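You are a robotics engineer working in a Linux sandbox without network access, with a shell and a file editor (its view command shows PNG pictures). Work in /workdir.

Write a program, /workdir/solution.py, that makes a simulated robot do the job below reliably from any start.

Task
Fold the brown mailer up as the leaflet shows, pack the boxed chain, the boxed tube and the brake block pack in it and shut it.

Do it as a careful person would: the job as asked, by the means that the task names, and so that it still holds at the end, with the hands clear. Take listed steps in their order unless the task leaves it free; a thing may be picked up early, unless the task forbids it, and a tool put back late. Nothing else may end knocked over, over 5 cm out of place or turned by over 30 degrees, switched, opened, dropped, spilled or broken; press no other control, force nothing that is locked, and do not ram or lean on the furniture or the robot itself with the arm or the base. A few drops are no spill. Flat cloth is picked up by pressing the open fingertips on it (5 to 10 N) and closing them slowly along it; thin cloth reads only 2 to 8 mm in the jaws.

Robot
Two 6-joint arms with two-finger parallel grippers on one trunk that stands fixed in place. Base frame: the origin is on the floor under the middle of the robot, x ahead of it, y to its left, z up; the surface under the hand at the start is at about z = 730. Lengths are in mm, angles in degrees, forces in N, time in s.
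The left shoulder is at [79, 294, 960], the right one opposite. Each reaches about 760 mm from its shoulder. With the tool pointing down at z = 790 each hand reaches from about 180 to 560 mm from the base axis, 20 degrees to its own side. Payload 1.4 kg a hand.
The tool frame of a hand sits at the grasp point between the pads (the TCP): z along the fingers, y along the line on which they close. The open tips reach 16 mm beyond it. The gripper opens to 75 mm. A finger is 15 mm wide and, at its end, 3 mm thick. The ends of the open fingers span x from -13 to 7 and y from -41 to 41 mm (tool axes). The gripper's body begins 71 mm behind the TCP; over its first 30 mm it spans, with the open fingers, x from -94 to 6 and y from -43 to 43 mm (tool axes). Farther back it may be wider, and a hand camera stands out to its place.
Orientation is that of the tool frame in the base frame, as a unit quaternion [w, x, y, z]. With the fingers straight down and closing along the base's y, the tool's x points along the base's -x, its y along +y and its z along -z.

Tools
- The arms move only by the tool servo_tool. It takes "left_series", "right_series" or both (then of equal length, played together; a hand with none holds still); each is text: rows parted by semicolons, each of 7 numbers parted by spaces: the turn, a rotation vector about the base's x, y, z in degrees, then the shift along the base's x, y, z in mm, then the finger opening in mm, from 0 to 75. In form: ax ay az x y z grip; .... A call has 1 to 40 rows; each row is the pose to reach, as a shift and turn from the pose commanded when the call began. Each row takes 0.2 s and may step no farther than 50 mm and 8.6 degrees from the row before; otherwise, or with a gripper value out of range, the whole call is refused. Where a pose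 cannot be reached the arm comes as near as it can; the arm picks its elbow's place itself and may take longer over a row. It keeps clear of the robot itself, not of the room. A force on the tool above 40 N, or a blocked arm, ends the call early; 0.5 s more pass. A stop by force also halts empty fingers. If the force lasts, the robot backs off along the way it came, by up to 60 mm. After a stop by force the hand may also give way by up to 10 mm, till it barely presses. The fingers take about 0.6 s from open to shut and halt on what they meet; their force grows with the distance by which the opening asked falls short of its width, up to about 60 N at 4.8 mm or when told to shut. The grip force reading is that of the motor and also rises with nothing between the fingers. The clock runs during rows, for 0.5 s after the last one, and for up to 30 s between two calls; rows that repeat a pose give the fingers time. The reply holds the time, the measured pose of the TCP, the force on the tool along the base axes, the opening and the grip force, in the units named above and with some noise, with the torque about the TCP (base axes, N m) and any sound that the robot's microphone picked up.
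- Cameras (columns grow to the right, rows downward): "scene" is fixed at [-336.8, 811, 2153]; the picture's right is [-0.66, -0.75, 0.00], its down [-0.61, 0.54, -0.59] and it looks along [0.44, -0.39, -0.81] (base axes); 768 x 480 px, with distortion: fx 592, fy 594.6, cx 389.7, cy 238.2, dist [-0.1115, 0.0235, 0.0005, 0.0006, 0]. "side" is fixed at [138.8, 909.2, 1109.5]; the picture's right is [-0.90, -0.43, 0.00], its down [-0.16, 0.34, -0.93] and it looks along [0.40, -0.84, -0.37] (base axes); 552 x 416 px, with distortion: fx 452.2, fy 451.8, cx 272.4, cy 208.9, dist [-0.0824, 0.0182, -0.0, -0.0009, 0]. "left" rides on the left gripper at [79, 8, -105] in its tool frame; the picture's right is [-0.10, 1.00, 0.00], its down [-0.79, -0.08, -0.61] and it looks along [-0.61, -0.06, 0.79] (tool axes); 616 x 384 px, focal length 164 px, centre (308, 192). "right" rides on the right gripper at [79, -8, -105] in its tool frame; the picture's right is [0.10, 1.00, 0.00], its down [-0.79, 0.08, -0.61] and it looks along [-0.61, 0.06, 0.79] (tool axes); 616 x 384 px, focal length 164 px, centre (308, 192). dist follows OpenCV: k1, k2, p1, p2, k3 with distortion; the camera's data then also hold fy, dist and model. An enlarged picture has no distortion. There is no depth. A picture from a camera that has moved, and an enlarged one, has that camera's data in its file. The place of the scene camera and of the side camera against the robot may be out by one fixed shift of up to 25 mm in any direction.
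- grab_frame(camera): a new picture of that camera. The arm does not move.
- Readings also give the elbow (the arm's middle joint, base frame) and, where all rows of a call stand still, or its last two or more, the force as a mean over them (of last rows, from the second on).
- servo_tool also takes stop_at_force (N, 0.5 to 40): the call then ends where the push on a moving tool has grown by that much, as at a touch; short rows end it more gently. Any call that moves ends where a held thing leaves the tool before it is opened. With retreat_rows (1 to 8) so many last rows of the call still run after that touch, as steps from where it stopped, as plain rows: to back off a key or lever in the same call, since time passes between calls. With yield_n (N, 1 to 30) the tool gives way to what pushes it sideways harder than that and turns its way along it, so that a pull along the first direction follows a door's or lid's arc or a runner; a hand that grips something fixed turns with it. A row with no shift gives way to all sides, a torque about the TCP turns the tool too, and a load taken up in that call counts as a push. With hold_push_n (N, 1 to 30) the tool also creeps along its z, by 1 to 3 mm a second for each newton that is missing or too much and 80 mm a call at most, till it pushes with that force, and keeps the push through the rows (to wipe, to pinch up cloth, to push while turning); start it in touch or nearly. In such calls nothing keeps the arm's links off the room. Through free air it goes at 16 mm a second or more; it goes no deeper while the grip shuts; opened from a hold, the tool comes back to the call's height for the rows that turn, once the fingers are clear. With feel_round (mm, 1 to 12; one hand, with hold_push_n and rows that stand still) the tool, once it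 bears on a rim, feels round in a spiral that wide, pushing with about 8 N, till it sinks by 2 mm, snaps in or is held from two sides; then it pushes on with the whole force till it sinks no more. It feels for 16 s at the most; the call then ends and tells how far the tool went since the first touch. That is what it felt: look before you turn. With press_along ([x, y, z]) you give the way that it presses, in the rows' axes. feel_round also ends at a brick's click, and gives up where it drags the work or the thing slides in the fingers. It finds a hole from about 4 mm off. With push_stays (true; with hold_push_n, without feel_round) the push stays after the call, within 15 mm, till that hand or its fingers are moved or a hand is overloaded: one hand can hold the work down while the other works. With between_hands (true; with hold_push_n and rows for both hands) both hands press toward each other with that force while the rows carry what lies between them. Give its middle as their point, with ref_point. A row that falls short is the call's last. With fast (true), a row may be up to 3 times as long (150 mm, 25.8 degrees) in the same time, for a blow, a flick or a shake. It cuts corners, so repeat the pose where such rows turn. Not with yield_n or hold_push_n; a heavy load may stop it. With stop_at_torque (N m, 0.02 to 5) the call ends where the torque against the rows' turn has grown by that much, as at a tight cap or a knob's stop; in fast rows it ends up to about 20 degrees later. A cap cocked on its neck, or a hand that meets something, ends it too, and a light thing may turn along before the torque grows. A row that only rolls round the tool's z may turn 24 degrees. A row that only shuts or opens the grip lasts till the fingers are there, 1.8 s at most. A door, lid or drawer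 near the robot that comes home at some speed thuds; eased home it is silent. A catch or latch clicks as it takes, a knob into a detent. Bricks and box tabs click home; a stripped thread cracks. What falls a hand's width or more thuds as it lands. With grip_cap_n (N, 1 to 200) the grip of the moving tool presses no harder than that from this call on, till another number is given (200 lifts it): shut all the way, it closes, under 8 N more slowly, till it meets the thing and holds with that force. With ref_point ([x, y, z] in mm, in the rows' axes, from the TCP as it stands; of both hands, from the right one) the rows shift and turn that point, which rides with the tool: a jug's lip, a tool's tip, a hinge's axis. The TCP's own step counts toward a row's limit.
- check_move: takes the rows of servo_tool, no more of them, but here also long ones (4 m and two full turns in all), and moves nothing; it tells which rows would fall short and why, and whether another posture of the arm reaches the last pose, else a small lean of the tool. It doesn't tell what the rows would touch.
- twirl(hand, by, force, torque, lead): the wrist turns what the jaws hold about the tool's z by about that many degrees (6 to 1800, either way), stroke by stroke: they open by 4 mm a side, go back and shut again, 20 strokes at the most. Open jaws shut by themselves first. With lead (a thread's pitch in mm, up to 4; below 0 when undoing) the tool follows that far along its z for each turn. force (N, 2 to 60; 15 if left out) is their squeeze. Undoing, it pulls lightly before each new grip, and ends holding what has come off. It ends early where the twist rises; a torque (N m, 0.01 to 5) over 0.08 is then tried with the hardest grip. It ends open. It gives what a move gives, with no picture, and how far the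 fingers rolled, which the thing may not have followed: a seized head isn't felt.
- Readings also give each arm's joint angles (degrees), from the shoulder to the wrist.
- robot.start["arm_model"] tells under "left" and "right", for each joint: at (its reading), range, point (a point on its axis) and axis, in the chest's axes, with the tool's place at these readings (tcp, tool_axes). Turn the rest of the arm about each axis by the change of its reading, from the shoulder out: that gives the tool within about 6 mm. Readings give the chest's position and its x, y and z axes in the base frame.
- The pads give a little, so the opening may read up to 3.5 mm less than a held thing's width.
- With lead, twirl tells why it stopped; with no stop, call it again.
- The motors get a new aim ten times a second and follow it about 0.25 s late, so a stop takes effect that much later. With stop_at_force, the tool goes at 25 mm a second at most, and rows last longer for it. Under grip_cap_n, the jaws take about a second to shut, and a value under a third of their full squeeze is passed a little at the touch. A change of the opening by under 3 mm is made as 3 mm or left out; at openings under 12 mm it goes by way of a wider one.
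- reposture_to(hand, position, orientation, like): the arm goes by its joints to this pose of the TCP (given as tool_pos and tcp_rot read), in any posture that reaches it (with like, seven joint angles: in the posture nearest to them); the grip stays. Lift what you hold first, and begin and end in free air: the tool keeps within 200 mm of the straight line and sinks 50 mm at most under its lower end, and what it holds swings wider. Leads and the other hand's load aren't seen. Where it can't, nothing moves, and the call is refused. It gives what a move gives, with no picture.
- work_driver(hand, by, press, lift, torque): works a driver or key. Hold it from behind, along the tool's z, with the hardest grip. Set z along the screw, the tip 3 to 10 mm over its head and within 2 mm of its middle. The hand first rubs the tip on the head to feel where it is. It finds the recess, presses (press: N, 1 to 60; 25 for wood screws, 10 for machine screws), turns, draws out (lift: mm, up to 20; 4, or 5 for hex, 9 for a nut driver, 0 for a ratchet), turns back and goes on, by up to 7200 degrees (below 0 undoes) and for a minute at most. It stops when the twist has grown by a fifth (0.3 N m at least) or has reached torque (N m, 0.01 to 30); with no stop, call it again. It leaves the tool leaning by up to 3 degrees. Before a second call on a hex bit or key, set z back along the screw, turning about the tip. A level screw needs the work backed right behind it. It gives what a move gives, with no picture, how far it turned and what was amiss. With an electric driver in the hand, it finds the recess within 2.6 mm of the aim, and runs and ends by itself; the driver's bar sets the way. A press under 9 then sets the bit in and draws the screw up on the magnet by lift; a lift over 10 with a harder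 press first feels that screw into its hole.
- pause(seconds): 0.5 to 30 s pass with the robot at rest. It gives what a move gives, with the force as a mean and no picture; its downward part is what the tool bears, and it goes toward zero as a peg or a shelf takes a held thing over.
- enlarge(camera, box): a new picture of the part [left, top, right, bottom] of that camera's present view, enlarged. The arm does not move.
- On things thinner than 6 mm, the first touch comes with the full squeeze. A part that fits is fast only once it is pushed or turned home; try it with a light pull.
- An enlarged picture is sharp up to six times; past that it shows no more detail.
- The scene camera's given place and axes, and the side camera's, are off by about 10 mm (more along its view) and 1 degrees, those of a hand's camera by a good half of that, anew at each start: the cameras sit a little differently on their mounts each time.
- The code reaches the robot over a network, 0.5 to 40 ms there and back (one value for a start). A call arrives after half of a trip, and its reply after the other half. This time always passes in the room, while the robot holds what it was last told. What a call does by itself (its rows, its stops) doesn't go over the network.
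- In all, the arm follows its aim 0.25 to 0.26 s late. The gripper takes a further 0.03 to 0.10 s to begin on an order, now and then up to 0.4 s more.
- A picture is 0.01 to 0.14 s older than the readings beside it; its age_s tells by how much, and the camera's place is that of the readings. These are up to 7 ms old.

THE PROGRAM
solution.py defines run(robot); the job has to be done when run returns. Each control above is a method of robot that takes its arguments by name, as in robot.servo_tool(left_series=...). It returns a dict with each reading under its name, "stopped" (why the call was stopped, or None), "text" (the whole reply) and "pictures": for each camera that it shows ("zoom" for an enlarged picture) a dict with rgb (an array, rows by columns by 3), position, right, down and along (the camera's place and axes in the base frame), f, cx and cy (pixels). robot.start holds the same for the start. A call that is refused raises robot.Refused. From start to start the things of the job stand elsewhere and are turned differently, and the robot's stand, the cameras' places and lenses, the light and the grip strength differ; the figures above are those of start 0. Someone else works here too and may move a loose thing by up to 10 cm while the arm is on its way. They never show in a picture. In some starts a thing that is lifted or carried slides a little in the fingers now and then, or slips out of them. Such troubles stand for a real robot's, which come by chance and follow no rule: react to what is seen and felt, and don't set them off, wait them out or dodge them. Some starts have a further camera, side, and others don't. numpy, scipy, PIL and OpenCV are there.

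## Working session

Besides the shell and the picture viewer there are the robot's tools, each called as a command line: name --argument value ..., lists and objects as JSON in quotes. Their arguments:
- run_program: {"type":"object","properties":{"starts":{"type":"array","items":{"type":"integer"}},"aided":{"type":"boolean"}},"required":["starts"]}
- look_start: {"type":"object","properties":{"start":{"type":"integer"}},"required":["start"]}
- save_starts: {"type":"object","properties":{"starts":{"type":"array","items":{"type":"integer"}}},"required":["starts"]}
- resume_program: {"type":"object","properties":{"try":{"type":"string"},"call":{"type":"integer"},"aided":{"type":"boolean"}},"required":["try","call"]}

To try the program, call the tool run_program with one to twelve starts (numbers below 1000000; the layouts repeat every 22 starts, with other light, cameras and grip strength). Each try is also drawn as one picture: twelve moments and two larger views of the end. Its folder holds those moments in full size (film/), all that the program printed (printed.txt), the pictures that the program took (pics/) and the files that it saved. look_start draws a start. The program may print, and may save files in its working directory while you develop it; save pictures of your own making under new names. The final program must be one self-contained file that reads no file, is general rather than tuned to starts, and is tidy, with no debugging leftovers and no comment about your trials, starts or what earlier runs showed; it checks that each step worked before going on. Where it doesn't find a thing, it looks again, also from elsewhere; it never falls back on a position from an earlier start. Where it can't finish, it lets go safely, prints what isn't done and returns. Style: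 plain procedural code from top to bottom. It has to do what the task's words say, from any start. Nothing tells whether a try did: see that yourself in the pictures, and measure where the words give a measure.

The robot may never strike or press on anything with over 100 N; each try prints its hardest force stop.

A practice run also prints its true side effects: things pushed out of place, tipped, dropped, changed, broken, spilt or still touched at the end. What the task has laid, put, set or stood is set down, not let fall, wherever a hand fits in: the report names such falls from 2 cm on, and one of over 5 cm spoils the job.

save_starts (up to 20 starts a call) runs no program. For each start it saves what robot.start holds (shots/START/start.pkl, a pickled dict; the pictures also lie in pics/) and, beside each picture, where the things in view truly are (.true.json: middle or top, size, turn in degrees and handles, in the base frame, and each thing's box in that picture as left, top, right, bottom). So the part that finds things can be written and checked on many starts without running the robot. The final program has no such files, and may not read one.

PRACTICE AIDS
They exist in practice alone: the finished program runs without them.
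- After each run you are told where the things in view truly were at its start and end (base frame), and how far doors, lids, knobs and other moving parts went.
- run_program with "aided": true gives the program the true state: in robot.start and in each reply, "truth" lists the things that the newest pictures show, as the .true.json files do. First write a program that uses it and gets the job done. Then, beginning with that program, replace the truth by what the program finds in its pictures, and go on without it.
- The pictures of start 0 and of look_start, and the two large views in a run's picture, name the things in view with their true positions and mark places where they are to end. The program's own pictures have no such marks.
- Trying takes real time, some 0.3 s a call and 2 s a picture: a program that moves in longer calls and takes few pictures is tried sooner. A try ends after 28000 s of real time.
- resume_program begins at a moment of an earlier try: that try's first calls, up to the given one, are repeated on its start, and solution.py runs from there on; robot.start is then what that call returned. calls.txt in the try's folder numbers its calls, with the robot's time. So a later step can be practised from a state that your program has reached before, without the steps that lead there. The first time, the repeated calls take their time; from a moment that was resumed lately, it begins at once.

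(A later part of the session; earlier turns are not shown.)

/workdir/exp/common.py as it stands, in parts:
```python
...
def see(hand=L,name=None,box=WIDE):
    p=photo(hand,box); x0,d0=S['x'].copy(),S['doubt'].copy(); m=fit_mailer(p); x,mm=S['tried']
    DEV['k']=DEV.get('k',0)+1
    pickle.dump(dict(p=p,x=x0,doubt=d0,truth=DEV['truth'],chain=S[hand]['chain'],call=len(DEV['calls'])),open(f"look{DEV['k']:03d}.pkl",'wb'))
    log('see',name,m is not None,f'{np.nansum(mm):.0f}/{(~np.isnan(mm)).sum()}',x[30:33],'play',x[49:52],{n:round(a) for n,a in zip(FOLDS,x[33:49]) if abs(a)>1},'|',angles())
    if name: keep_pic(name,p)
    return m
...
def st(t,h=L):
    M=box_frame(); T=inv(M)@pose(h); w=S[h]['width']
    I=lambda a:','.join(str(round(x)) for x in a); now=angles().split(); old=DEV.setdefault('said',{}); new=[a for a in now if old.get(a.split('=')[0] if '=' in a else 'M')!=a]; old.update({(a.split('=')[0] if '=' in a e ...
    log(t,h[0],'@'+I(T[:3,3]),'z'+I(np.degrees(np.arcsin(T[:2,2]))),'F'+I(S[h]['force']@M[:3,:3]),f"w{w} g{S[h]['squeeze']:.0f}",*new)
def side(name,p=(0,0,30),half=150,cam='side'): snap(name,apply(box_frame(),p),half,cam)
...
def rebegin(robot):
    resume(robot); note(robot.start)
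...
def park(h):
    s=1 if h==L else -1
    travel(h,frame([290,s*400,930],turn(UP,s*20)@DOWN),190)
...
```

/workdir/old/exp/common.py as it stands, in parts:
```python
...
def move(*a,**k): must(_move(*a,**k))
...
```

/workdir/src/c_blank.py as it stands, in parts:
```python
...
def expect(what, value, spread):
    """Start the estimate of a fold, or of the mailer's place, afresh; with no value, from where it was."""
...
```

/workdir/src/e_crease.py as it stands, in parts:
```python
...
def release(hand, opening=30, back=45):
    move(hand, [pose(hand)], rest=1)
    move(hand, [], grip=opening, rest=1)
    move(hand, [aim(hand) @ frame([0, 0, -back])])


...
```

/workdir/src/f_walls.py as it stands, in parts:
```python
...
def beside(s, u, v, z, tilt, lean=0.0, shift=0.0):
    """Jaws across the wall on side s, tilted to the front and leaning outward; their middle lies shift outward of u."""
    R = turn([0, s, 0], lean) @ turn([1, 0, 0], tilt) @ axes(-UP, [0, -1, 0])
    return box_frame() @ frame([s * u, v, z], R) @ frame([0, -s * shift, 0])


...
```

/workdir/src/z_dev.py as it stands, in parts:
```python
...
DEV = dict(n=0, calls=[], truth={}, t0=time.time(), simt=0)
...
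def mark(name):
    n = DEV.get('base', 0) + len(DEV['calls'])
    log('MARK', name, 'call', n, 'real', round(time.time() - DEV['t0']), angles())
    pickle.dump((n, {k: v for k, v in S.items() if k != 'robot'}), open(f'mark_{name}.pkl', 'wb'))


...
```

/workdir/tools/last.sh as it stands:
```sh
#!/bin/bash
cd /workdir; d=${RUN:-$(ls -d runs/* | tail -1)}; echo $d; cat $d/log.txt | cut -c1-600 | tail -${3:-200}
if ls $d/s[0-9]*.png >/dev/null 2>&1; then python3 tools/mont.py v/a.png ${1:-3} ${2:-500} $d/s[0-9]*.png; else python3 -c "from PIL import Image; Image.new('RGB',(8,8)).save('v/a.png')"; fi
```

```bash
cd /workdir && cat src/z_dev.py exp/common.py; for f in e11 e17 e18 e19 e26 e27; do echo "#### $f"; cat exp/$f.py; done
```

```text
# ---------------------------------------------------------------- dev helpers
import pickle, time, traceback
from PIL import Image
np.set_printoptions(precision=1, suppress=True, linewidth=200)
DEV = dict(n=0, calls=[], truth={}, t0=time.time(), simt=0)


def log(*a):
    with open("log.txt", "a") as f:
        print(f"[{DEV.get('base', 0) + len(DEV['calls'])} {DEV['simt']:.0f}s]", *a, file=f)


def remember():
    n = DEV.get('base', 0) + len(DEV['calls'])
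    DEV.setdefault('states', {})[n] = pickle.dumps((n, {k: v for k, v in S.items() if k != 'robot'}))


class Spy:
    def __init__(self, robot):
        self.r = robot; self.start = robot.start; self.Refused = robot.Refused
        self.keep("start", {}, robot.start); DEV['calls'].clear()
        DEV['cams'] = dict(robot.start.get('pictures', {}))
    def keep(self, name, kw, r):
        for t in r.get("truth", []): DEV["truth"][t["name"].replace("brown mailer ", "")] = dict(t, call=len(DEV['calls']) + 1)
        DEV['simt'] = r.get('time', DEV['simt'])
        DEV['last'] = r
        DEV["calls"].append((name, kw, {k: (v if k != "pictures" else {c: {a: b for a, b in p.items() if a != 'rgb'} for c, p in v.items()}) for k, v in r.items()}))
        if r.get('stopped'): log('STOPPED', r['stopped'])
        for k in r:
            if not (k.startswith(('left_', 'right_', 'chest')) or 'joints allow' in k or k in ('stopped', 'text', 'time', 'truth', 'pictures', 'taken', 'arm_model', 'stops so far') or k.startswith('stopped in')) and name not in ('check_move', 'enlarge', 'start'): log('NOTE', k, r[k])
    def __getattr__(self, name):
        def call(**kw):
            remember()
            r = getattr(self.r, name)(**kw); self.keep(name, kw, r); return r
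        return call


def dev_proj(p, X):
    d = np.array(X) - p['position']
    x = d @ p['right'] / (d @ p['along']); y = d @ p['down'] / (d @ p['along'])
    k = p.get('dist', [0] * 5); r2 = x * x + y * y; s = 1 + k[0] * r2 + k[1] * r2 * r2
    return np.array([p['cx'] + p['f'] * x * s, p['cy'] + p.get('fy', p['f']) * y * s]), d @ p['along']


def snap(name, X, half=150, cam='side'):
    if cam not in DEV['cams']:
        DEV['cams'][cam] = S['robot'].grab_frame(camera=cam)['pictures'][cam]
    p = DEV['cams'][cam]; c, d = dev_proj(p, X); H, W = p['rgb'].shape[:2]
    h = min(half * p['f'] / d, H / 2 - 1); w = h * W / H
    c = np.clip(c, [w, h], [W - w, H - h])
    z = S['robot'].enlarge(camera=cam, box=[int(c[0] - w), int(c[1] - h), int(c[0] + w), int(c[1] + h)])
    Image.fromarray(z['pictures']['zoom']['rgb']).save(f"s{DEV['n']:02d}_{name}.png"); DEV['n'] += 1


def true_box():
    m = DEV['truth']['brown mailer']
    return frame([m['centre'][0], m['centre'][1], TABLE], turn(UP, m['yaw']))


def angles():
    n = len(DEV['calls']); m = DEV['truth'].get('brown mailer')
    if not m: return ''
    ab = lambda k: ''.join(w[0] for w in k.split()).upper() if k != 'lid' else 'LID'
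    return f"M{m['centre'][0]:.0f},{m['centre'][1]:.0f},{m['centre'][2]:.0f},{m['yaw']:.0f},t{m.get('tilt')}{'' if m['call']>=n else '?'} " + ' '.join(f"{ab(k)}={t['now']:.0f}" for k, t in sorted(DEV['truth'].items()) if 'now' in t and t['call'] >= n and abs(t['now'])>1.5)


def state(hand, M=np.eye(4), tag=''):
    a = S[hand]; A = inv(M) @ aim(hand); Rd = inv(M) @ pose(hand)
    log(tag, hand[0], 'aim', A[:3, 3], 'read', Rd[:3, 3], 'F', a['force'] @ M[:3, :3], 'w', a['width'], angles())


def mark(name):
    n = DEV.get('base', 0) + len(DEV['calls'])
    log('MARK', name, 'call', n, 'real', round(time.time() - DEV['t0']), angles())
    pickle.dump((n, {k: v for k, v in S.items() if k != 'robot'}), open(f'mark_{name}.pkl', 'wb'))


def resume(robot):
    import base64, zlib
    n, state = pickle.loads(zlib.decompress(base64.b64decode(RESUME)))
    S.clear(); S.update(state); S['robot'] = robot; DEV['base'] = n


def overlay(picture, x=None, match=None):
    x = S['x'] if x is None else x
    im = picture['rgb'].astype(np.float32); im = np.clip(im * 150 / np.median(im[:200, :, 0]), 0, 255).astype(np.uint8)
    P = project(picture, camera(picture, x), line_points(x, LINE_ENDS))
    for i, p in enumerate(P):
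        m = 1 if match is None else match[i]
        if np.isnan(m) or abs(p).max() > 3000: continue
        a, b = p[0] * .75 + p[1] * .25, p[0] * .25 + p[1] * .75
        cv2.line(im, tuple((a * 16).round().astype(int).tolist()), tuple((b * 16).round().astype(int).tolist()), (0, 255, 255) if m > .5 else (255, 0, 0), 1, cv2.LINE_AA, 4)
    return im


def must(why):
    if why: raise RuntimeError(why)


def run(robot):
    spy = Spy(robot)
    try:
        main(spy)
    except Exception:
        log('\n'.join(l for l in traceback.format_exc().splitlines()[3:] if not set(l) <= set(' ~^')))
    finally:
        pickle.dump(DEV['calls'], open('calls.pkl', 'wb'))
        remember(); pickle.dump(DEV['states'], open('states.pkl', 'wb'))
        log('real time', time.time() - DEV['t0'])
sn,cs=sin,cos
L='left'
def keep_pic(name,p):
    x,m=S.get('tried',(S['x'],None))
    Image.fromarray(overlay(p,x,m)).save(f"s{DEV['n']:02d}_{name}.png"); DEV['n']+=1
def see(hand=L,name=None,box=WIDE):
    p=photo(hand,box); x0,d0=S['x'].copy(),S['doubt'].copy(); m=fit_mailer(p); x,mm=S['tried']
    DEV['k']=DEV.get('k',0)+1
    pickle.dump(dict(p=p,x=x0,doubt=d0,truth=DEV['truth'],chain=S[hand]['chain'],call=len(DEV['calls'])),open(f"look{DEV['k']:03d}.pkl",'wb'))
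    log('see',name,m is not None,f'{np.nansum(mm):.0f}/{(~np.isnan(mm)).sum()}',x[30:33],'play',x[49:52],{n:round(a) for n,a in zip(FOLDS,x[33:49]) if abs(a)>1},'|',angles())
    if name: keep_pic(name,p)
    return m
def handsnap(hand, name, box=(208,110,408,235)):
    z = S['robot'].enlarge(camera=hand, box=list(box))
    Image.fromarray(z['pictures']['zoom']['rgb']).save(f"s{DEV['n']:02d}_{name}.png"); DEV['n'] += 1
def st(t,h=L):
    M=box_frame(); T=inv(M)@pose(h); w=S[h]['width']
    I=lambda a:','.join(str(round(x)) for x in a); now=angles().split(); old=DEV.setdefault('said',{}); new=[a for a in now if old.get(a.split('=')[0] if '=' in a else 'M')!=a]; old.update({(a.split('=')[0] if '=' in a else 'M'):a for a in now})
    log(t,h[0],'@'+I(T[:3,3]),'z'+I(np.degrees(np.arcsin(T[:2,2]))),'F'+I(S[h]['force']@M[:3,:3]),f"w{w} g{S[h]['squeeze']:.0f}",*new)
def side(name,p=(0,0,30),half=150,cam='side'): snap(name,apply(box_frame(),p),half,cam)
DOWN=axes(-UP,[-1,0,0])
def rebegin(robot):
    resume(robot); note(robot.start)
def true_fold(n): return DEV['truth'][n]['now']
def view(h=L,name=None,z=110):
    travel(h,box_frame()@frame([0,0,z],axes(-UP,[0,-1,0])),100); move(h,[],rest=1); expect('box',None,[8,8,4]); return see(h,name)
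def wait(t): note(S['robot'].pause(seconds=t))
R='right'
def park(h):
    s=1 if h==L else -1
    travel(h,frame([290,s*400,930],turn(UP,s*20)@DOWN),190)
def zoom(h,name,p,half=30):
    q=S['robot'].grab_frame(camera=h)['pictures'][h]; T=forward(S[h]['chain'],S[h]['joints'])[0]
    q=dict(q,hand=h,joints=S[h]['joints'],mount=inv(T)@told_camera(q)); c=project(q,camera(q),apply(box_frame(),p)); c=np.clip(c,[half*1.6,half],[616-half*1.6,384-half])
    handsnap(h,name,[int(c[0]-half*1.6),int(c[1]-half),int(c[0]+half*1.6),int(c[1]+half)])
def sp(outer,wt,iw,reach):
    way=outer+wt+iw
    return vec(98.3,1.5)+61*vec(cs(outer),sn(outer))+6.7*vec(cs(outer+wt),sn(outer+wt))+reach*vec(cs(way),sn(way))+1.5*vec(sn(way),-cs(way))
def roll(h,s,v,t):
    o=fold(HANDS[s>0]+' outer wall'); B=box_frame()
    rows=roll_rows(s,o,8,v,t,32)[:10]; T=rows[0][0]
    move(h,[frame(12*s*B[:3,0]+50*UP)@T,frame(12*s*B[:3,0])@T],grip=0,rest=1); move(h,[T],speed=60)
    must(play({h:rows+rows[-1:]})); st('up',h)
    K=np.array([(18,17,32,135),(54,19,36,123),(73,17,40,116),(90,17,44,108),(90,40,47,101),(90,60,50,100.5),(90,72,52,100.5),(90,82,54,100.5),(90,88,57,100.5)])
    for a,b in zip(K,K[1:]):
        rows=[]
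        for wt,iw,r,o in np.linspace(a,b,5)[1:]:
            u,z=sp(90,wt,iw,r); w=min(o-u,66); rows.append((beside(s,u,v,z,t,0,w/2),w))
        must(play({h:rows+rows[-1:]})); st(f'roll{b[:2]}',h)
    mark('rolled'+h)
    move(h,[],grip=7,rest=3); st('squeezed',h)
    move(h,[],grip=40,rest=3); st('open',h)
#### e11
def main(robot):
    begin(robot)
    m=DEV['truth']['brown mailer']; expect('box',[m['centre'][0],m['centre'][1],m['yaw']],[15,15,3])
    c=box_frame()[:3,3]; R=axes(-UP,[0,-1,0])
    move(L,[frame(c+[0,0,150],DOWN)],rest=2,grip=75); log(see_fingertips(L)); see(L)
    for a,b,r,dx,dy in ((0,0,80,0,-40),(0,35,0,0,-40),(0,0,-80,0,40),(0,-35,0,0,40),(35,0,0,80,0),(0,0,0,0,0)):
        move(L,[frame(c+[dx,dy,80],turn([0,1,0],-a)@turn([1,0,0],b)@turn(UP,r)@DOWN)],rest=3); see()
    log(S['x'][:15]); mark('cal')
    for p,f,v,du,da in (((0,0),9,15,40,0),((0,0),9,80,-40,0),((0,0),3,40,40,0),((0,0),20,40,-40,0),((162,0),9,15,0,-12),((162,0),3,40,0,-12),((162,0),20,40,0,12),((0,150),5,30,0,-12),((0,0),3,20,0,-15)):
        M=box_frame(); K=frame([*p,3],R if p[1]<100 else axes([0,.25,-1],[0,-1,0])); G=M@frame([du,0,0],turn(UP,da))
        place(L,[frame(20*UP)@M@K,frame(4*UP)@M@K])
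        move(L,[pushing(L,M@K,-f*UP)],speed=40,rest=1); st(f'press {p,f,v,du,da}')
        move(L,[pushing(L,between(M,G,s)@K,-f*UP) for s in (.5,1)],speed=v,rest=2); st('dragged')
        move(L,[frame(3*UP)@pose(L),frame(15*UP)@pose(L),G@frame([0,0,90],R)],rest=2)
        m=DEV['truth']['brown mailer']; expect('box',[m['centre'][0],m['centre'][1],m['yaw']],[5,5,2]); fit_mailer(photo(L))
        D=inv(M)@box_frame(); log('MOVED',D[:2,3],rotvec(D[:3,:3])[2:],'at finger',apply(D,[*p,0])-[*p,0])
#### e17
def bflip(name,s,h=L):
    C=crease_frame(name,s); return max((1,-1),key=lambda f:min(motors(h,across(C,f,0,10,l))[1] for l in (3,-25)))
def raise_side(side_,h=L):
    n=side_+' inner wall'; f=bflip(n,0); r=grab(h,n,0,f,30+fold(side_+" outer wall")+fold(side_+" wall top")); C=crease_frame(side_+' outer wall',0)
    def G(ow,top):
        p=61*vec(cs(ow),sn(ow))+6.7*vec(cs(ow+top/2),sn(ow+top/2))+r*vec(cs(ow+top),sn(ow+top)); return across(C,f,*p,90-ow-top)
    move(h,[G(o,t) for o,t in zip(np.linspace(fold(side_+" outer wall"),80,12),np.linspace(60-fold(side_+" outer wall"),42,12))],speed=60,rest=1); st('raised'); side('raised',(0,0,50),170); wait(10); st('held')
    move(h,[G(o,t) for o,t in zip(np.linspace(80,50,6),np.linspace(42,27,6))],rest=1); release(h)
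    expect(side_+' outer wall',45,10); expect(side_+' wall top',12,8); expect(n,14,8)
def main(robot):
    rebegin(robot)
    for s in HANDS:
        tip_over(L,s,65,8); expect(s+' wall top',2,4); expect(s+' inner wall',2,4); expect('back wall',2,4); expect('lid',2,4)
        if s=='right': expect('right back ear',28,10)
        view(name='tipped')
    mark('tipped')
    n='right back ear'; f=bflip(n,84); bend(L,n,84,f,30,115,8); view(); overfold(L,n,84,f,157,12); expect(n,90,8); view(); mark('ears')
    for s in HANDS:
        raise_side(s); view(name='side')
    mark('sides')
#### e18
R='right'
def park(h):
    s=1 if h==L else -1
    travel(h,frame([290,s*400,930],turn(UP,s*20)@DOWN),190)
def rlooks():
    B=box_frame()
    for u,v,z,t,l,r in ((0,-110,130,15,0,0),(0,-60,120,25,0,0),(90,-70,140,15,0,60),(-70,-70,140,25,0,-55),(60,-110,110,15,25,0),(0,-150,110,25,-20,0),(0,-130,110,42,0,0),(0,-150,110,0,0,0)):
        yield B@frame([u,v,z],turn([0,1,0],l)@turn([1,0,0],t)@turn(UP,r)@axes(-UP,[0,-1,0]))
def main(robot):
    rebegin(robot)
    park(R); carry(L,(410,150,-60)); view(name='W'); mark('W')
    park(L)
    for i,T in enumerate(rlooks()):
        if i==0: travel(R,T,170); move(R,[],rest=2); log('tips',see_fingertips(R))
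        else: move(R,[T],rest=3)
        see(R,f'r{i}')
    log(S['x'][15:30]); mark('rcal')
#### e19
def main(robot):
    rebegin(robot)
    travel(R,frame([330,-40,850],turn(UP,0)@DOWN),150); move(R,[],rest=2); log('tips',see_fingertips(R)); log(S['x'][15:30])
    G=lambda a: by_back_ear(-1,a,38,35,-17)
    H=lambda a: by_back_ear(1,a,34,43,-43)
    take(L,G(0),24,32)
    move(L,[G(a) for a in np.linspace(0,74,17)],speed=80,rest=2); st('BW'); side('bw',(0,0,70),190)
    expect('back wall',74,6); expect('lid',0,4); expect('box',None,[4,4,3])
    travel(R,H(74)@frame([0,0,-70]),150,30); move(R,[],rest=2); see(R,'r')
    mark('raised')
    a=fold('back wall'); place(R,[H(a)]); move(R,[],grip=0,rest=1); st('took',R)
    release(L,24,70); st('rel',R)
    place(R,[H(91)]); st('91',R); side('held',(0,0,70),190)
    expect('back wall',90,4); expect('box',None,[4,4,3])
    move(L,[beside(-1,80,-30,125,20)],rest=2); see(L,'l')
    mark('held')
    rows=roll_rows(-1,fold('left outer wall'),28); B=box_frame()
    T=rows[0][0]; move(L,[frame(-15*B[:3,0]+45*UP)@T,frame(-15*B[:3,0])@T],grip=0); move(L,[T],speed=60)
    for i,j in ((0,8),(8,13),(13,19),(19,24),(24,28),(28,32)):
        must(play({L:[r for r in rows[i:j]]+[rows[j-1]]})); st(f'roll{j}'); side(f'roll{j}',(-90,0,55),90)
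    mark('rolled')
    move(L,[beside(-1,95,-10,24,28)],grip=4,rest=3); st('squeezed'); side('sq',(-90,0,55),90); log(DEV['last']['text'][-300:])
    move(L,[],grip=30,rest=3); st('open'); handsnap(L,'open')
#### e26
def roll(h,s,v,t):
    o=fold(HANDS[s>0]+' outer wall'); B=box_frame()
    rows=roll_rows(s,o,8,v,t,32)[:10]; T=rows[0][0]
    move(h,[frame(12*s*B[:3,0]+50*UP)@T,frame(12*s*B[:3,0])@T],grip=0,rest=1); move(h,[T],speed=60)
    must(play({h:rows+rows[-1:]})); st('up',h)
    K=np.array([(18,17,32,135),(54,19,36,123),(73,17,40,116),(90,17,44,108),(90,40,47,101),(90,60,50,100.5),(90,72,52,100.5),(90,82,54,100.5),(90,88,57,100.5)])
    for a,b in zip(K,K[1:]):
        rows=[]
        for wt,iw,r,o in np.linspace(a,b,5)[1:]:
            u,z=sp(90,wt,iw,r); w=min(o-u,66); rows.append((beside(s,u,v,z,t,0,w/2),w))
        must(play({h:rows+rows[-1:]})); st(f'roll{b[:2]}',h)
    mark('rolled'+h)
    move(h,[],grip=7,rest=3); st('squeezed',h)
    move(h,[],grip=40,rest=3); st('open',h)
def main(robot):
    rebegin(robot)
    H=beside(-1,95,5,15,24)
    move(L,[H@frame([0,0,-70])],grip=18); place(L,[H]); move(L,[],grip=1.6,rest=5); st('both')
    release(R,20,60); st('rel',R); st('')
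    for f,z in ((5,5),(10,10),(16,13)):
        move(L,[pushing(L,frame(-z*UP)@H,-f*UP)],speed=40,rest=3); side('p',(0,0,75),110); st(f'press{f}')
    expect('back wall',90,4); expect('front wall',88,5); expect('lid',-5,5); expect('box',None,[4,4,3])
    move(R,[beside(1,80,-30,125,28)],rest=2); see(R,'r')
    mark('held')
    roll(R,1,-22,28); zoom(L,'z',(92,0,20),36)
#### e27
def main(robot):
    rebegin(robot)
    H=beside(1,95,2,9,24)
    place(R,[H],grip=24); move(R,[],grip=0,rest=2); move(R,[pushing(R,H,-12*UP)],rest=2); st('hold',R)
    release(L,14,70); st('rel')
    expect('back wall',90,4); expect('front wall',85,5); expect('lid',-5,5); expect('box',None,[4,4,3]); expect('left outer wall',45,10)
    expect('right outer wall',90,1); expect('right wall top',81,1); expect('right inner wall',98,1)
    move(L,[beside(-1,80,-30,125,20)],rest=2); see(L,'l'); mark('held')
    roll(L,-1,-22,22)
    release(L,40,80); release(R,30,80); st('free',R); park(R)
    expect('left outer wall',90,1); expect('left wall top',81,1); expect('left inner wall',98,1); expect('back wall',86,4); expect('front wall',85,4); expect('lid',0,5); expect('right lid wing',2,4); expect('box',None,[5,5,3])
    move(L,[beside(-1,0,-30,125,20)],rest=2); see(L,'l'); side('done',(0,0,90),150); mark('boxed')
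```

```bash
cd /workdir && cat tools/build.py tools/l.sh tools/dry.py; ls; ls runs 2>/dev/null | tail -3; d=$(ls -d */062_start0 2>/dev/null); echo $d; cat $d/log.txt | cut -c1-220
```

```text
import sys,glob,base64,zlib,pickle
parts=sorted(glob.glob('/workdir/src/*.py'))+[a for a in sys.argv[1:] if a.endswith('.py')]
txt='\n\n'.join(open(p).read() for p in parts)
res=None
for a in sys.argv[1:]:
    if '=' in a: txt+='\n'+a+'\n'
    elif ':' in a:
        run,name=a.split(':'); run,_,st=run.partition('_'); d=glob.glob(f'/workdir/runs/{int(run):03d}_start{st or "*"}')[0]
        b=pickle.load(open(f'{d}/states.pkl','rb'))[int(name)] if name.isdigit() else open(f'{d}/mark_{name}.pkl','rb').read(); res=name
        txt+='\nRESUME=%r\n'%base64.b64encode(zlib.compress(b))
        print('resume',d.split('/')[-1],pickle.loads(b)[0])
txt+='\nRESUME_AT=%r\n'%res
open('/workdir/solution.py','w').write(txt)
compile(txt,'solution.py','exec')
#!/bin/bash
/workdir/tools/last.sh ${1:-3} ${2:-450} ${3:-200} | sed -E 's/ ([lr]) \[.*\] w/ \1 w/; s/play \[[^]]*\] //; s/left /L/g; s/right /R/g; s/(f)ront |(b)ack |(o)uter |(i)nner /\1\2\3\4/g; s/wall top/wt/g; s/wall/w/g; s/ear\x27/e/g; s/\x27//g; s/: /:/g' | cut -c1-250
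# dry run of solution.py: perfect tracking, no pictures; prints min joint room / hand gap for each play() that is tight
import sys,pickle,traceback,types
g={'__name__':'sol'}; exec(compile(open('/workdir/solution.py').read(),'solution.py','exec'),g); exec(open('/workdir/tools/model.py').read().replace('def check(','def mcheck(').replace('def save(','def msave('),g)
np=g['np']; S=g['S']; V='-v' in sys.argv
class Fake:
    start=pickle.load(open('/workdir/shots/0/start.pkl','rb'))
    def pause(s,seconds): return {}
def play(rows,**o):
    fs=[f for f in traceback.extract_stack() if f.filename=='solution.py']; where='>'.join(f.name for f in fs[1:3])+':'+str(fs[0].lineno-g['main'].__code__.co_firstlineno)
    for h,P in rows.items():
        q,room=g['motors'](h,[T for T,_ in P]); i=room.argmin(); other=[k for k in g['HANDS'] if k!=h][0]
        if room[i]<5: print(where,h,'ROOM',round(room[i]),f'row {i}/{len(P)}',P[i][0][:3,3].round(),q[i].round())
        idx=sorted(set(list(range(0,len(P),4))+[len(P)-1]))
        cs=[g['mcheck']({h:P[j],other:rows[other][j] if other in rows else (g['aim'](other),S[other]['grip'])}) for j in idx]
        gap=[int(c.split('GAP')[1]) for c in cs]
        if min(gap)<25: print(where,h,'GAP',min(gap),'row',idx[np.argmin(gap)],len(P))
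        if any('PLATE' in c for c in cs): print(where,[c for c in cs if 'PLATE' in c][0])
        if V: print(where,g['mcheck']({h:P[-1]},g['box_frame']()))
    for h,P in rows.items():
        q=g['motors'](h,P[-1][0])[0]; S[h].update(sent=q,joints=q,grip=P[-1][1],width=max(P[-1][1],2.2))
nop=lambda *a,**k:True
g.update(play=play,see=nop,snap=nop,handsnap=nop,zoom=nop,see_fingertips=nop,st=nop,mark=nop,log=lambda *a:None,rebegin=lambda r:g['resume'](r))
g['DEV']['last']={'text':''}
g['main'](Fake()); print('dry ok')
exp
old
pics
runs
shots
solution.py
src
start0
tools
v
060_start0
061_start0
062_start0
runs/062_start0
[348 750s] hold r @94,0,7 z0,24 F2,-4,13 w8.5 g60 M416,154,731,-61,t0 FW=85 LBE=91 LFE=91 LIW=7 LOW=38 RBE=90 RFE=90 RIW=99 ROW=90 RWT=82
[351 754s] rel l @-97,-32,60 z0,22 F-1,1,-3 w13.7 g0 M416,155,731,-61,t0 FW=86 LFE=88 LLW=3 RIW=98
[353 756s] see l True 52/64 [413.9 151.7 -60.5] play [-0.1  0.  -0.1] {'front wall': 86, 'back wall': 89, 'lid': -5, 'left front ear': 89, 'left back ear': 91, 'left outer wall': 38, 'left inner wall': 7, 'left lid wing'
[353 756s] MARK held call 353 real 126 M416,155,731,-61,t0 BW=89 FW=86 LFE=88 LIW=7 LLW=3 RBE=90 RFE=90 RIW=98 ROW=90 RWT=82
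[356 762s] up l @-110,-26,93 z-1,21 F-6,-3,3 w42.8 g0 LFE=90 LIW=16 LOW=90 LWT=13
[357 764s] roll[54. 19.] l @-101,-26,75 z-2,21 F-5,-1,2 w64.4 g0 LIW=17 LWT=62
[358 765s] roll[73. 17.] l @-91,-26,64 z-1,21 F-4,-2,4 w64.5 g0 LIW=16 LWT=81
[359 767s] roll[90. 17.] l @-82,-25,49 z-1,21 F0,1,2 w58.4 g0 LIW=15 LWT=97
[360 768s] roll[90. 40.] l @-78,-23,32 z0,22 F2,1,2 w46.5 g1 LIW=33 LWT=99
[361 770s] roll[90. 60.] l @-83,-23,18 z0,22 F2,0,3 w35.2 g0 LBE=90 LIW=52
[362 773s] STOPPED stopped in row 5 (left hand): the held thing left the tool; the commanded pose is now the measured one
[363 774s] roll[90. 72.] l @-88,-23,13 z0,22 F-4,-1,2 w25.4 g1 M417,154,732,-61,t0 FW=87 LFE=89 LIW=79 LOW=89 LWT=86
[364 775s] STOPPED stopped in row 5 (left hand): the held thing left the tool; the commanded pose is now the measured one
[365 776s] roll[90. 82.] l @-92,-22,12 z-1,22 F-2,-4,10 w16.6 g9 M417,154,731,-61,t0 LFE=90 LIW=100 LOW=90 LWT=72
[366 778s] STOPPED stopped in row 5 (left hand): the held thing left the tool; the commanded pose is now the measured one
[367 778s] roll[90. 88.] l @-95,-21,7 z0,22 F-3,-4,6 w11.1 g4 LIW=109 LWT=69
[367 778s] MARK rolledleft call 367 real 181 M417,154,731,-61,t0 FW=87 LBE=90 LFE=90 LIW=109 LOW=90 LWT=69 RBE=90 RFE=90 RIW=98 ROW=90 RWT=82
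[368 780s] squeezed l @-96,-21,7 z-1,22 F-3,-5,9 w8.6 g38 LIW=111
[369 782s] open l @-96,-22,6 z0,22 F2,0,1 w39.6 g0 LIW=106 LWT=70
[375 788s] free r @94,-32,75 z0,24 F-2,9,-1 w30.6 g0 RIW=97
[378 794s] see l True 45/59 [413.9 150.5 -60.4] play [-0.1  0.  -0.2] {'front wall': 87, 'back wall': 89, 'lid': -2, 'left front ear': 89, 'left back ear': 91, 'left outer wall': 90, 'left wall top': 81, 'left inner wall
[380 794s] MARK boxed call 380 real 208 M417,154,731,-61,t0 BW=89 FW=87 LFE=90 LIW=106 LLW=3 LWT=70 RFE=90 RIW=97 RWT=82
[380 794s] real time 208.46101307868958
```

View /workdir/start0/pics/000_scene.png

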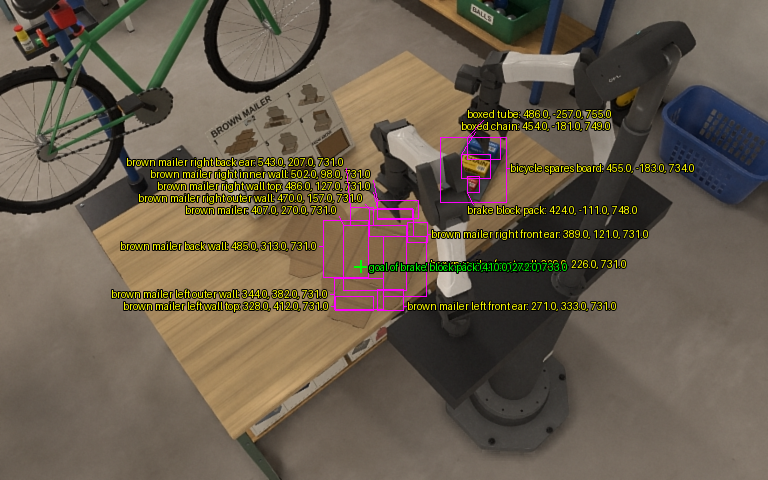

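```bash
cd /workdir && cat > exp/e28.py <<'EOF'
def main(robot):
    rebegin(robot)
    for w in (9,7):
        move(L,[beside(-1,95,-10,32,22)],grip=24,rest=2); st('up')
        move(L,[],grip=w,rest=3); st('shut')
        heard=''
        for z in (26,20,12):
            move(L,[beside(-1,95,-10,z,22)],speed=30,rest=1); st(f'down{z}'); heard+=str(DEV['last'].get('heard'))
        if 'click' in heard: break
    mark('clicked')
    release(L,30,80); release(R,30,80); st('free',R); park(R)
    expect('left outer wall',90,1); expect('left wall top',81,1); expect('left inner wall',98,1); expect('back wall',89,2); expect('front wall',87,2); expect('lid',0,5); expect('right lid wing',2,4); expect('box',None,[5,5,3])
    move(L,[beside(-1,0,-30,125,20)],rest=2); see(L,'l'); side('done',(0,0,90),150); mark('boxed')
EOF
python3 tools/build.py exp/common.py exp/e28.py 62:369 && python3 tools/dry.py
```

```text
resume 062_start0 369
dry ok
```

resume_program --try "062_start0" --call 369 --aided true

```text
start 0: the program ran to its end; ended at 803 s after 17 calls; force stops 0; side effects: none; picture: runs/063_start0/film.png
truly, at the start (base frame, mm): brown mailer middle [407.0, 270.0, 731.0], turned -61.0 degrees; boxed chain middle [454.0, -181.0, 749.0], turned -156.0 degrees; brown mailer inside top [410.0, 272.0, 733.0], turned -61.0 degrees; boxed tube middle [486.0, -257.0, 755.0], turned -159.0 degrees; brake block pack middle [424.0, -111.0, 748.0], turned -157.0 degrees; brown mailer front wall middle [329.0, 226.0, 731.0], turned to 0.0 degrees (shut 90.0, open 0.0); brown mailer right front ear middle [389.0, 121.0, 731.0], turned to -0.0 degrees (shut 90.0, open 0.0); bicycle spares board middle [455.0, -183.0, 734.0], turned -157.0 degrees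; brown mailer right outer wall middle [470.0, 157.0, 731.0], turned to -0.0 degrees (shut 90.0, open 0.0); brown mailer left front ear middle [271.0, 333.0, 731.0], turned to -0.0 degrees (shut 90.0, open 0.0); brown mailer right wall top middle [486.0, 127.0, 731.0], turned to 0.0 degrees (shut 90.0, open 0.0); brown mailer back wall middle [485.0, 313.0, 731.0], turned to -0.0 degrees (shut 90.0, open 0.0); brown mailer right inner wall middle [502.0, 98.0, 731.0], turned to 0.0 degrees (shut 90.0, open 0.0); brown mailer left outer wall middle [344.0, 382.0, 731.0], turned to -0.0 degrees (shut 90.0, open 0.0); brown mailer right back ear middle [543.0, 207.0, 731.0], turned to 0.0 degrees (shut 90.0, open 0.0); brown mailer left wall top middle [328.0, 412.0, 731.0], turned to 0.0 degrees (shut 90.0, open 0.0)
truly, at the end (base frame, mm): brown mailer middle [417.0, 154.0, 731.0], turned -61.0 degrees; boxed chain middle [454.0, -181.0, 749.0], turned -156.0 degrees; brown mailer inside top [421.0, 156.0, 733.0], turned -61.0 degrees; boxed tube middle [486.0, -257.0, 755.0], turned -159.0 degrees; brake block pack middle [424.0, -111.0, 748.0], turned -157.0 degrees; brown mailer lid middle [471.0, 184.0, 850.0], turned to -1.3 degrees (shut 90.0, open 0.0); brown mailer front wall middle [365.0, 125.0, 762.0], turned to 88.9 degrees (shut 90.0, open 0.0); brown mailer tuck flap middle [473.0, 185.0, 934.0], turned to 0.8 degrees (shut 90.0, open 0.0); brown mailer right wall top middle [463.0, 71.0, 793.0], turned to 82.1 degrees (shut 90.0, open 0.0); brown mailer left wall top middle [371.0, 237.0, 793.0], turned to 80.4 degrees (shut 90.0, open 0.0); brown mailer right front ear middle [434.0, 55.0, 761.0], turned to 89.5 degrees (shut 90.0, open 0.0); brown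 mailer back wall middle [469.0, 183.0, 762.0], turned to 89.4 degrees (shut 90.0, open 0.0); brown mailer right inner wall middle [461.0, 74.0, 763.0], turned to 97.2 degrees (shut 90.0, open 0.0); brown mailer left front ear middle [342.0, 221.0, 761.0], turned to 89.5 degrees (shut 90.0, open 0.0); brown mailer left inner wall middle [373.0, 234.0, 764.0], turned to 98.9 degrees (shut 90.0, open 0.0); brown mailer right lid wing middle [524.0, 88.0, 851.0], turned to 0.5 degrees (shut 90.0, open 0.0)
truly, parts that move: brown mailer front wall turns from 90 (shut) to 0 (open) degrees: 0 at the start, 0 to 88.9 on the way, 88.9 at the end; brown mailer right front ear turns from 90 (shut) to 0 (open) degrees: -0 at the start, -0 to 89.8 on the way, 89.5 at the end; brown mailer right outer wall turns from 90 (shut) to 0 (open) degrees: -0 at the start, -0 to 90.3 on the way, 89.6 at the end; brown mailer left front ear turns from 90 (shut) to 0 (open) degrees: -0 at the start, -0 to 91.1 on the way, 89.5 at the end; brown mailer right wall top turns from 90 (shut) to 0 (open) degrees: 0 at the start, 0 to 82.1 on the way, 82.1 at the end; brown mailer back wall turns from 90 (shut) to 0 (open) degrees: -0 at the start, -0 to 89.6 on the way, 89.4 at the end; brown mailer right inner wall turns from 90 (shut) to 0 (open) degrees: 0 at the start, 0 to 98.6 on the way, 97.2 at the end; brown mailer left outer wall turns from 90 (shut) to 0 (open) degrees: -0 at the start, -0 to 90.4 on the way, 89.6 at the end
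```

```bash
cd /workdir && tools/l.sh 2 600
```

```text
runs/063_start0
[370 783s] up l @-96,-10,31 z0,22 F0,0,-4 w23.7 g0 M417,154,731,-61,t0 BW=89 FW=87 LBE=90 LFE=90 LIW=106 LLW=3 LOW=90 LWT=70 RFE=90 RIW=98 ROW=90 RWT=82
[371 785s] STOPPED stopped in row 2 (Lhand):the held thing Lthe tool; the commanded pose is now the measured one
[372 786s] shut l @-95,-10,32 z0,22 F-4,-4,1 w8.8 g23 M417,154,732,-61,t0 LIW=111 LWT=69
[373 788s] down26 l @-96,-9,30 z0,22 F-1,-3,18 w9.1 g18 M417,154,731,-61,t0 LIW=105 LWT=76
[374 789s] NOTE heard click, click
[374 789s] down20 l @-95,-10,23 z0,22 F-2,-2,11 w9.4 g7 FW=88 LIW=100 LWT=80
[375 790s] down12 l @-96,-9,15 z0,22 F0,0,9 w9.4 g6
[375 790s] MARK clicked call 375 real 114 M417,154,731,-61,t0 BW=89 FW=88 LBE=90 LFE=90 LIW=100 LOW=90 LWT=80 RFE=90 RIW=98 ROW=90 RWT=82
[381 796s] free r @94,-32,75 z0,24 F-2,9,-1 w30.6 g0 FW=89 LIW=99 RIW=97
[384 802s] see l True 49/63 [414.5 151.5 -60.3] {fw:88, bw:90, lid:-4, Lfe:89, Lbe:91, Low:90, Lwt:81, Liw:98, Llid wing:4, Rfe:88, Rbe:93, Row:89, Rwt:80, Riw:97, Rlid wing:5} | M417,154,731,-61,t0 BW=89 FW=89 LFE=90 LIW=99 LWT=80 RFE=90 RIW=97 RWT=
[386 802s] MARK boxed call 386 real 132 M417,154,731,-61,t0 BW=89 FW=89 LFE=90 LIW=99 LLW=3 LWT=80 RFE=90 RIW=97 RWT=82
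[386 802s] real time 132.05145072937012
```

View /workdir/v/a.png

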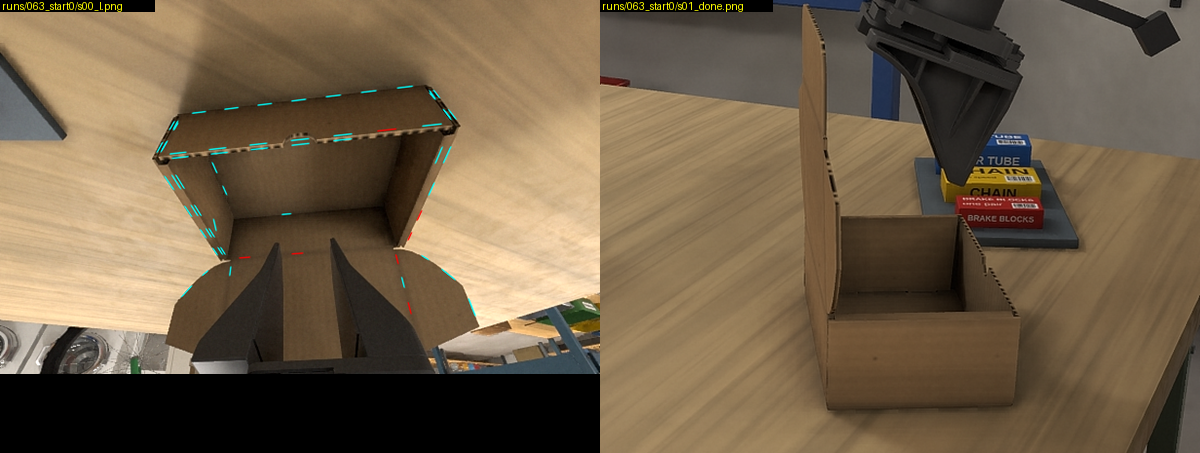

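```bash
cd /workdir
cat tools/model.py tools/lib.py; cat tools/f4.py
```

```text
# offline geometry: hand/arm/box clouds, clearances, drawing. exec after lib.py
from scipy.spatial import cKDTree
from PIL import Image
sn=lambda a:np.sin(np.radians(a)); cs=lambda a:np.cos(np.radians(a))
FH=[0,25,45,58,68,87]; FX=[-7,-28,-47,-66,-92,-94]; FT=[3,8,15,21,25,25]
def hand_boxes(w,hand):
    B=[]
    for s in (1,-1):
        for i in range(len(FH)-2):
            B.append([[x,s*(w/2+t*k),-h] for h,xl,t in zip(FH[i:i+2],FX[i:i+2],FT[i:i+2]) for x in (xl,6) for k in (0,1)])
    box=lambda x,y,z:[[a,b,c] for c in z for a in x for b in y]
    yy=max(43,w/2+25)
    B.append(box((-94,6),(-yy,yy),(-68,-87))); B.append(box((-94,6),(-43,43),(-87,-117)))
    B.append(box((-70,-16),(-27,27),(-117,-215)))
    c=8 if hand=='left' else -8
    B.append(box((63,95),(c-14,c+14),(-105,-137)))
    B.append([[x,c*k+y,z+dz] for x,z,k in ((-15,-165,0),(70,-125,1)) for dz in (-5,5) for y in (-5,5)])
    return np.array(B,float)
def fill(b,step=6):
    b=b.reshape(2,2,2,3); n=[int(np.ceil(np.linalg.norm(np.take(b,1,a)-np.take(b,0,a),axis=-1).max()/step))+1 for a in range(3)]
    g=np.stack(np.meshgrid(*[np.linspace(0,1,k) for k in n],indexing='ij'),-1).reshape(-1,3); g=g[((g==0)|(g==1)).any(1)]
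    W=np.stack([1-g,g],-1); return np.einsum('ni,nj,nk,ijkc->nc',W[:,0],W[:,1],W[:,2],b)
_HC={}
def hand_cloud(w,hand):
    k=(round(w),hand)
    if k not in _HC: _HC[k]=np.vstack([fill(b,5 if i<8 else 9) for i,b in enumerate(hand_boxes(w,hand))])
    return _HC[k]
def arm_caps(hand,q):
    T,P,A=forward(S[hand]['chain'],q)
    return [(P[1],P[2],38),(P[2],P[2],50),(P[2]+.25*(P[3]-P[2]),P[3],36),(P[3],P[4]+15*A[4],34)]
def cap_balls(C): return np.array([[*(a+(b-a)*t),r] for a,b,r in C for t in np.linspace(0,1,2+int(np.linalg.norm(b-a)/15))])
AB=lambda n:n.upper() if n in('lid','base') else ''.join(w[0] for w in n.split()).upper()
def setf(**k):
    for n in FOLDS: expect(n,k.get(AB(n),0),1)
def box_polys(M=None,ang=None): return {AB(n):(F,PANELS[n][3]) for n,F in panel_frames().items()}
def poly_dist(F,poly,X):
    L=apply(inv(F),X); a=poly; e=np.roll(poly,-1,0)-a; r=L[:,None,:2]-a
    t=np.clip((r*e).sum(-1)/(e*e).sum(-1),0,1); d=np.linalg.norm(r-t[...,None]*e,axis=-1).min(1)
    c=e[:,0]*r[...,1]-e[:,1]*r[...,0]; d[(c>=0).all(1)|(c<=0).all(1)]=0
    return np.hypot(d,L[:,2])-1.5
def solve(hand,T): return motors(hand,T)
def check(poses,M=None,ang={},near=6):
    """poses: hand -> (T,width)"""
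    txt=[];C={};Bl={}
    for h,(T,w) in poses.items():
        q,m=solve(h,T); C[h]=apply(T,hand_cloud(w,h)); Bl[h]=cap_balls(arm_caps(h,q))
        s=f"{h[0]} m{m:.0f} q{q.round().astype(int).tolist()} low{C[h][:,2].min()-730:.0f}"
        X=np.vstack([np.c_[C[h],np.zeros(len(C[h]))],Bl[h][-8:]]); d=(np.hypot(np.maximum(X[:,0]-140,0),np.maximum(abs(X[:,2]-885)-12,0))-X[:,3]).min()
        if d<25: s+=f' PLATE{d:.0f}'
        if M is not None:
            s+=''.join(f' {n}:{d:.0f}' for n,(F,p) in box_polys(M,ang).items() if (d:=poly_dist(F,p,C[h]).min())<near)
        txt.append(s)
    if len(C)==2:
        tl,tr=cKDTree(C['left']),cKDTree(C['right']); l,r=Bl['left'],Bl['right']
        d=min(tl.query(C['right'])[0].min(),(tl.query(r[:,:3])[0]-r[:,3]).min(),(tr.query(l[:,:3])[0]-l[:,3]).min(),(np.linalg.norm(l[:,None,:3]-r[:,:3],axis=-1)-l[:,3:]-r[:,3]).min())
        txt.append(f'GAP{d:.0f}')
    return ' | '.join(txt)
def draw(poses,M=None,ang={},eye=(-0.5,1,0.6),at=None,scale=1.0,size=(480,400),cam=None,img=None):
    at=M[:3,3]+[0,0,80] if at is None else np.array(at); f=-unit(eye); r=unit(np.cross(f,UP if abs(f[2])<.99 else [1,0,0])); d=np.cross(f,r)
    def pr(X):
        X=np.asarray(X,float)
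        if cam is not None:
            D=X-cam['position']; z=D@cam['along']; return np.stack([cam['cx']+cam['f']*(D@cam['right'])/z,cam['cy']+cam['f']*(D@cam['down'])/z],-1),z
        return np.stack([(X-at)@r*scale+size[0]/2,(X-at)@d*scale+size[1]/2],-1),(X-at)@f
    im=np.full((size[1],size[0],3),255,np.uint8) if img is None else img.copy(); Z=np.full(im.shape[:2],1e9); faces=[]
    if M is not None:
        for n,(F,p) in box_polys(M,ang).items(): faces.append((apply(F,np.c_[p,np.zeros(len(p))]),(215,165,105)))
    for h,(T,w) in poses.items():
        for b in hand_boxes(w,h):
            b=apply(T,b)
            for k in ((0,1,3,2),(4,5,7,6),(0,1,5,4),(2,3,7,6),(0,2,6,4),(1,3,7,5)): faces.append((b[list(k)],(120,150,220) if h=='left' else (130,200,130)))
    yy,xx=np.mgrid[:im.shape[0],:im.shape[1]]
    for X,c in faces:
        p,z=pr(X); ip=[np.round(p*16).astype(np.int32)]
        if img is not None: cv2.polylines(im,ip,True,(255,255,0) if c[0]>200 else (0,255,255),1,cv2.LINE_AA,4); continue
        m=np.zeros(im.shape[:2],np.uint8); cv2.fillPoly(m,ip,1,shift=4); cv2.polylines(m,ip,True,2,1,shift=4); k=m>0
        co=np.linalg.lstsq(np.c_[p,np.ones(len(p))],z,rcond=None)[0]; zz=np.clip(co[0]*xx[k]+co[1]*yy[k]+co[2],z.min(),z.max())-(m[k]==2)*.7
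        n=np.cross(X[1]-X[0],X[2]-X[0]); sh=.6+.4*abs(n@unit([.3,.5,.8]))/(np.linalg.norm(n)+1e-9)
        ok=zz<Z[k]; Y,Xx=yy[k][ok],xx[k][ok]; Z[Y,Xx]=zz[ok]; im[Y,Xx]=np.where((m[k][ok]==2)[:,None],40,np.array(c)*sh)
    for h,(T,w) in poses.items():
        for b in cap_balls(arm_caps(h,solve(h,T)[0]))[::2]:
            p,z=pr(b[:3]); cv2.circle(im,tuple(np.round(p).astype(int).tolist()),int(b[3]*(scale if cam is None else cam['f']/z)),(150,150,150),1,cv2.LINE_AA)
    return im
def save(ims,cols=3,path='/workdir/v/a.png'):
    ims=list(ims)+[np.zeros_like(ims[0])]*(-len(ims)%cols)
    Image.fromarray(np.vstack([np.hstack(ims[i:i+cols]) for i in range(0,len(ims),cols)])).save(path)
import glob,pickle,json,sys
for _p in sorted(glob.glob('/workdir/src/*.py')): exec(compile(open(_p).read(),_p,'exec'))
class FakeRobot:
    def __init__(s,n): s.start=pickle.load(open(f'/workdir/shots/{n}/start.pkl','rb'))
def truth_of(n):
    T={}
    for f in glob.glob(f'/workdir/shots/{n}/pics/*.true.json'):
        for t in json.load(open(f))['things']: T[t['name']]=t
    return T
def log(*a): print(*a)
exec(open('/workdir/tools/lib.py').read())
for n in range(20):
    begin(FakeRobot(n)); T=truth_of(n); out=[]
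    for k in ('boxed tube','boxed chain','brake block pack'):
        if k not in T: out.append('?'); continue
        t=T[k]; c=np.array(t['centre']); d=c[:2]-[60,-300]; rel=(t['yaw']-np.degrees(np.arctan2(d[1],d[0]))+90)%180-90
        ok=[a for a in range(0,55,5) if max(min(motors('right',frame([*c[:2],z],turn(UP,t['yaw']+f)@turn([0,1,0],-a)@axes(-UP,[-1,0,0])))[1] for z in (746,800)) for f in (0,180))>3]
        out.append(f"r{np.hypot(*d):.0f} rel{rel:.0f} {ok[0] if ok else None}-{ok[-1] if ok else ''}")
    b=T.get('bicycle spares board'); m=T['brown mailer']
    print(n,' | '.join(out),'board',b and (b['centre'][:2],b['yaw']),'M',m['centre'][:2],m['yaw'])
```

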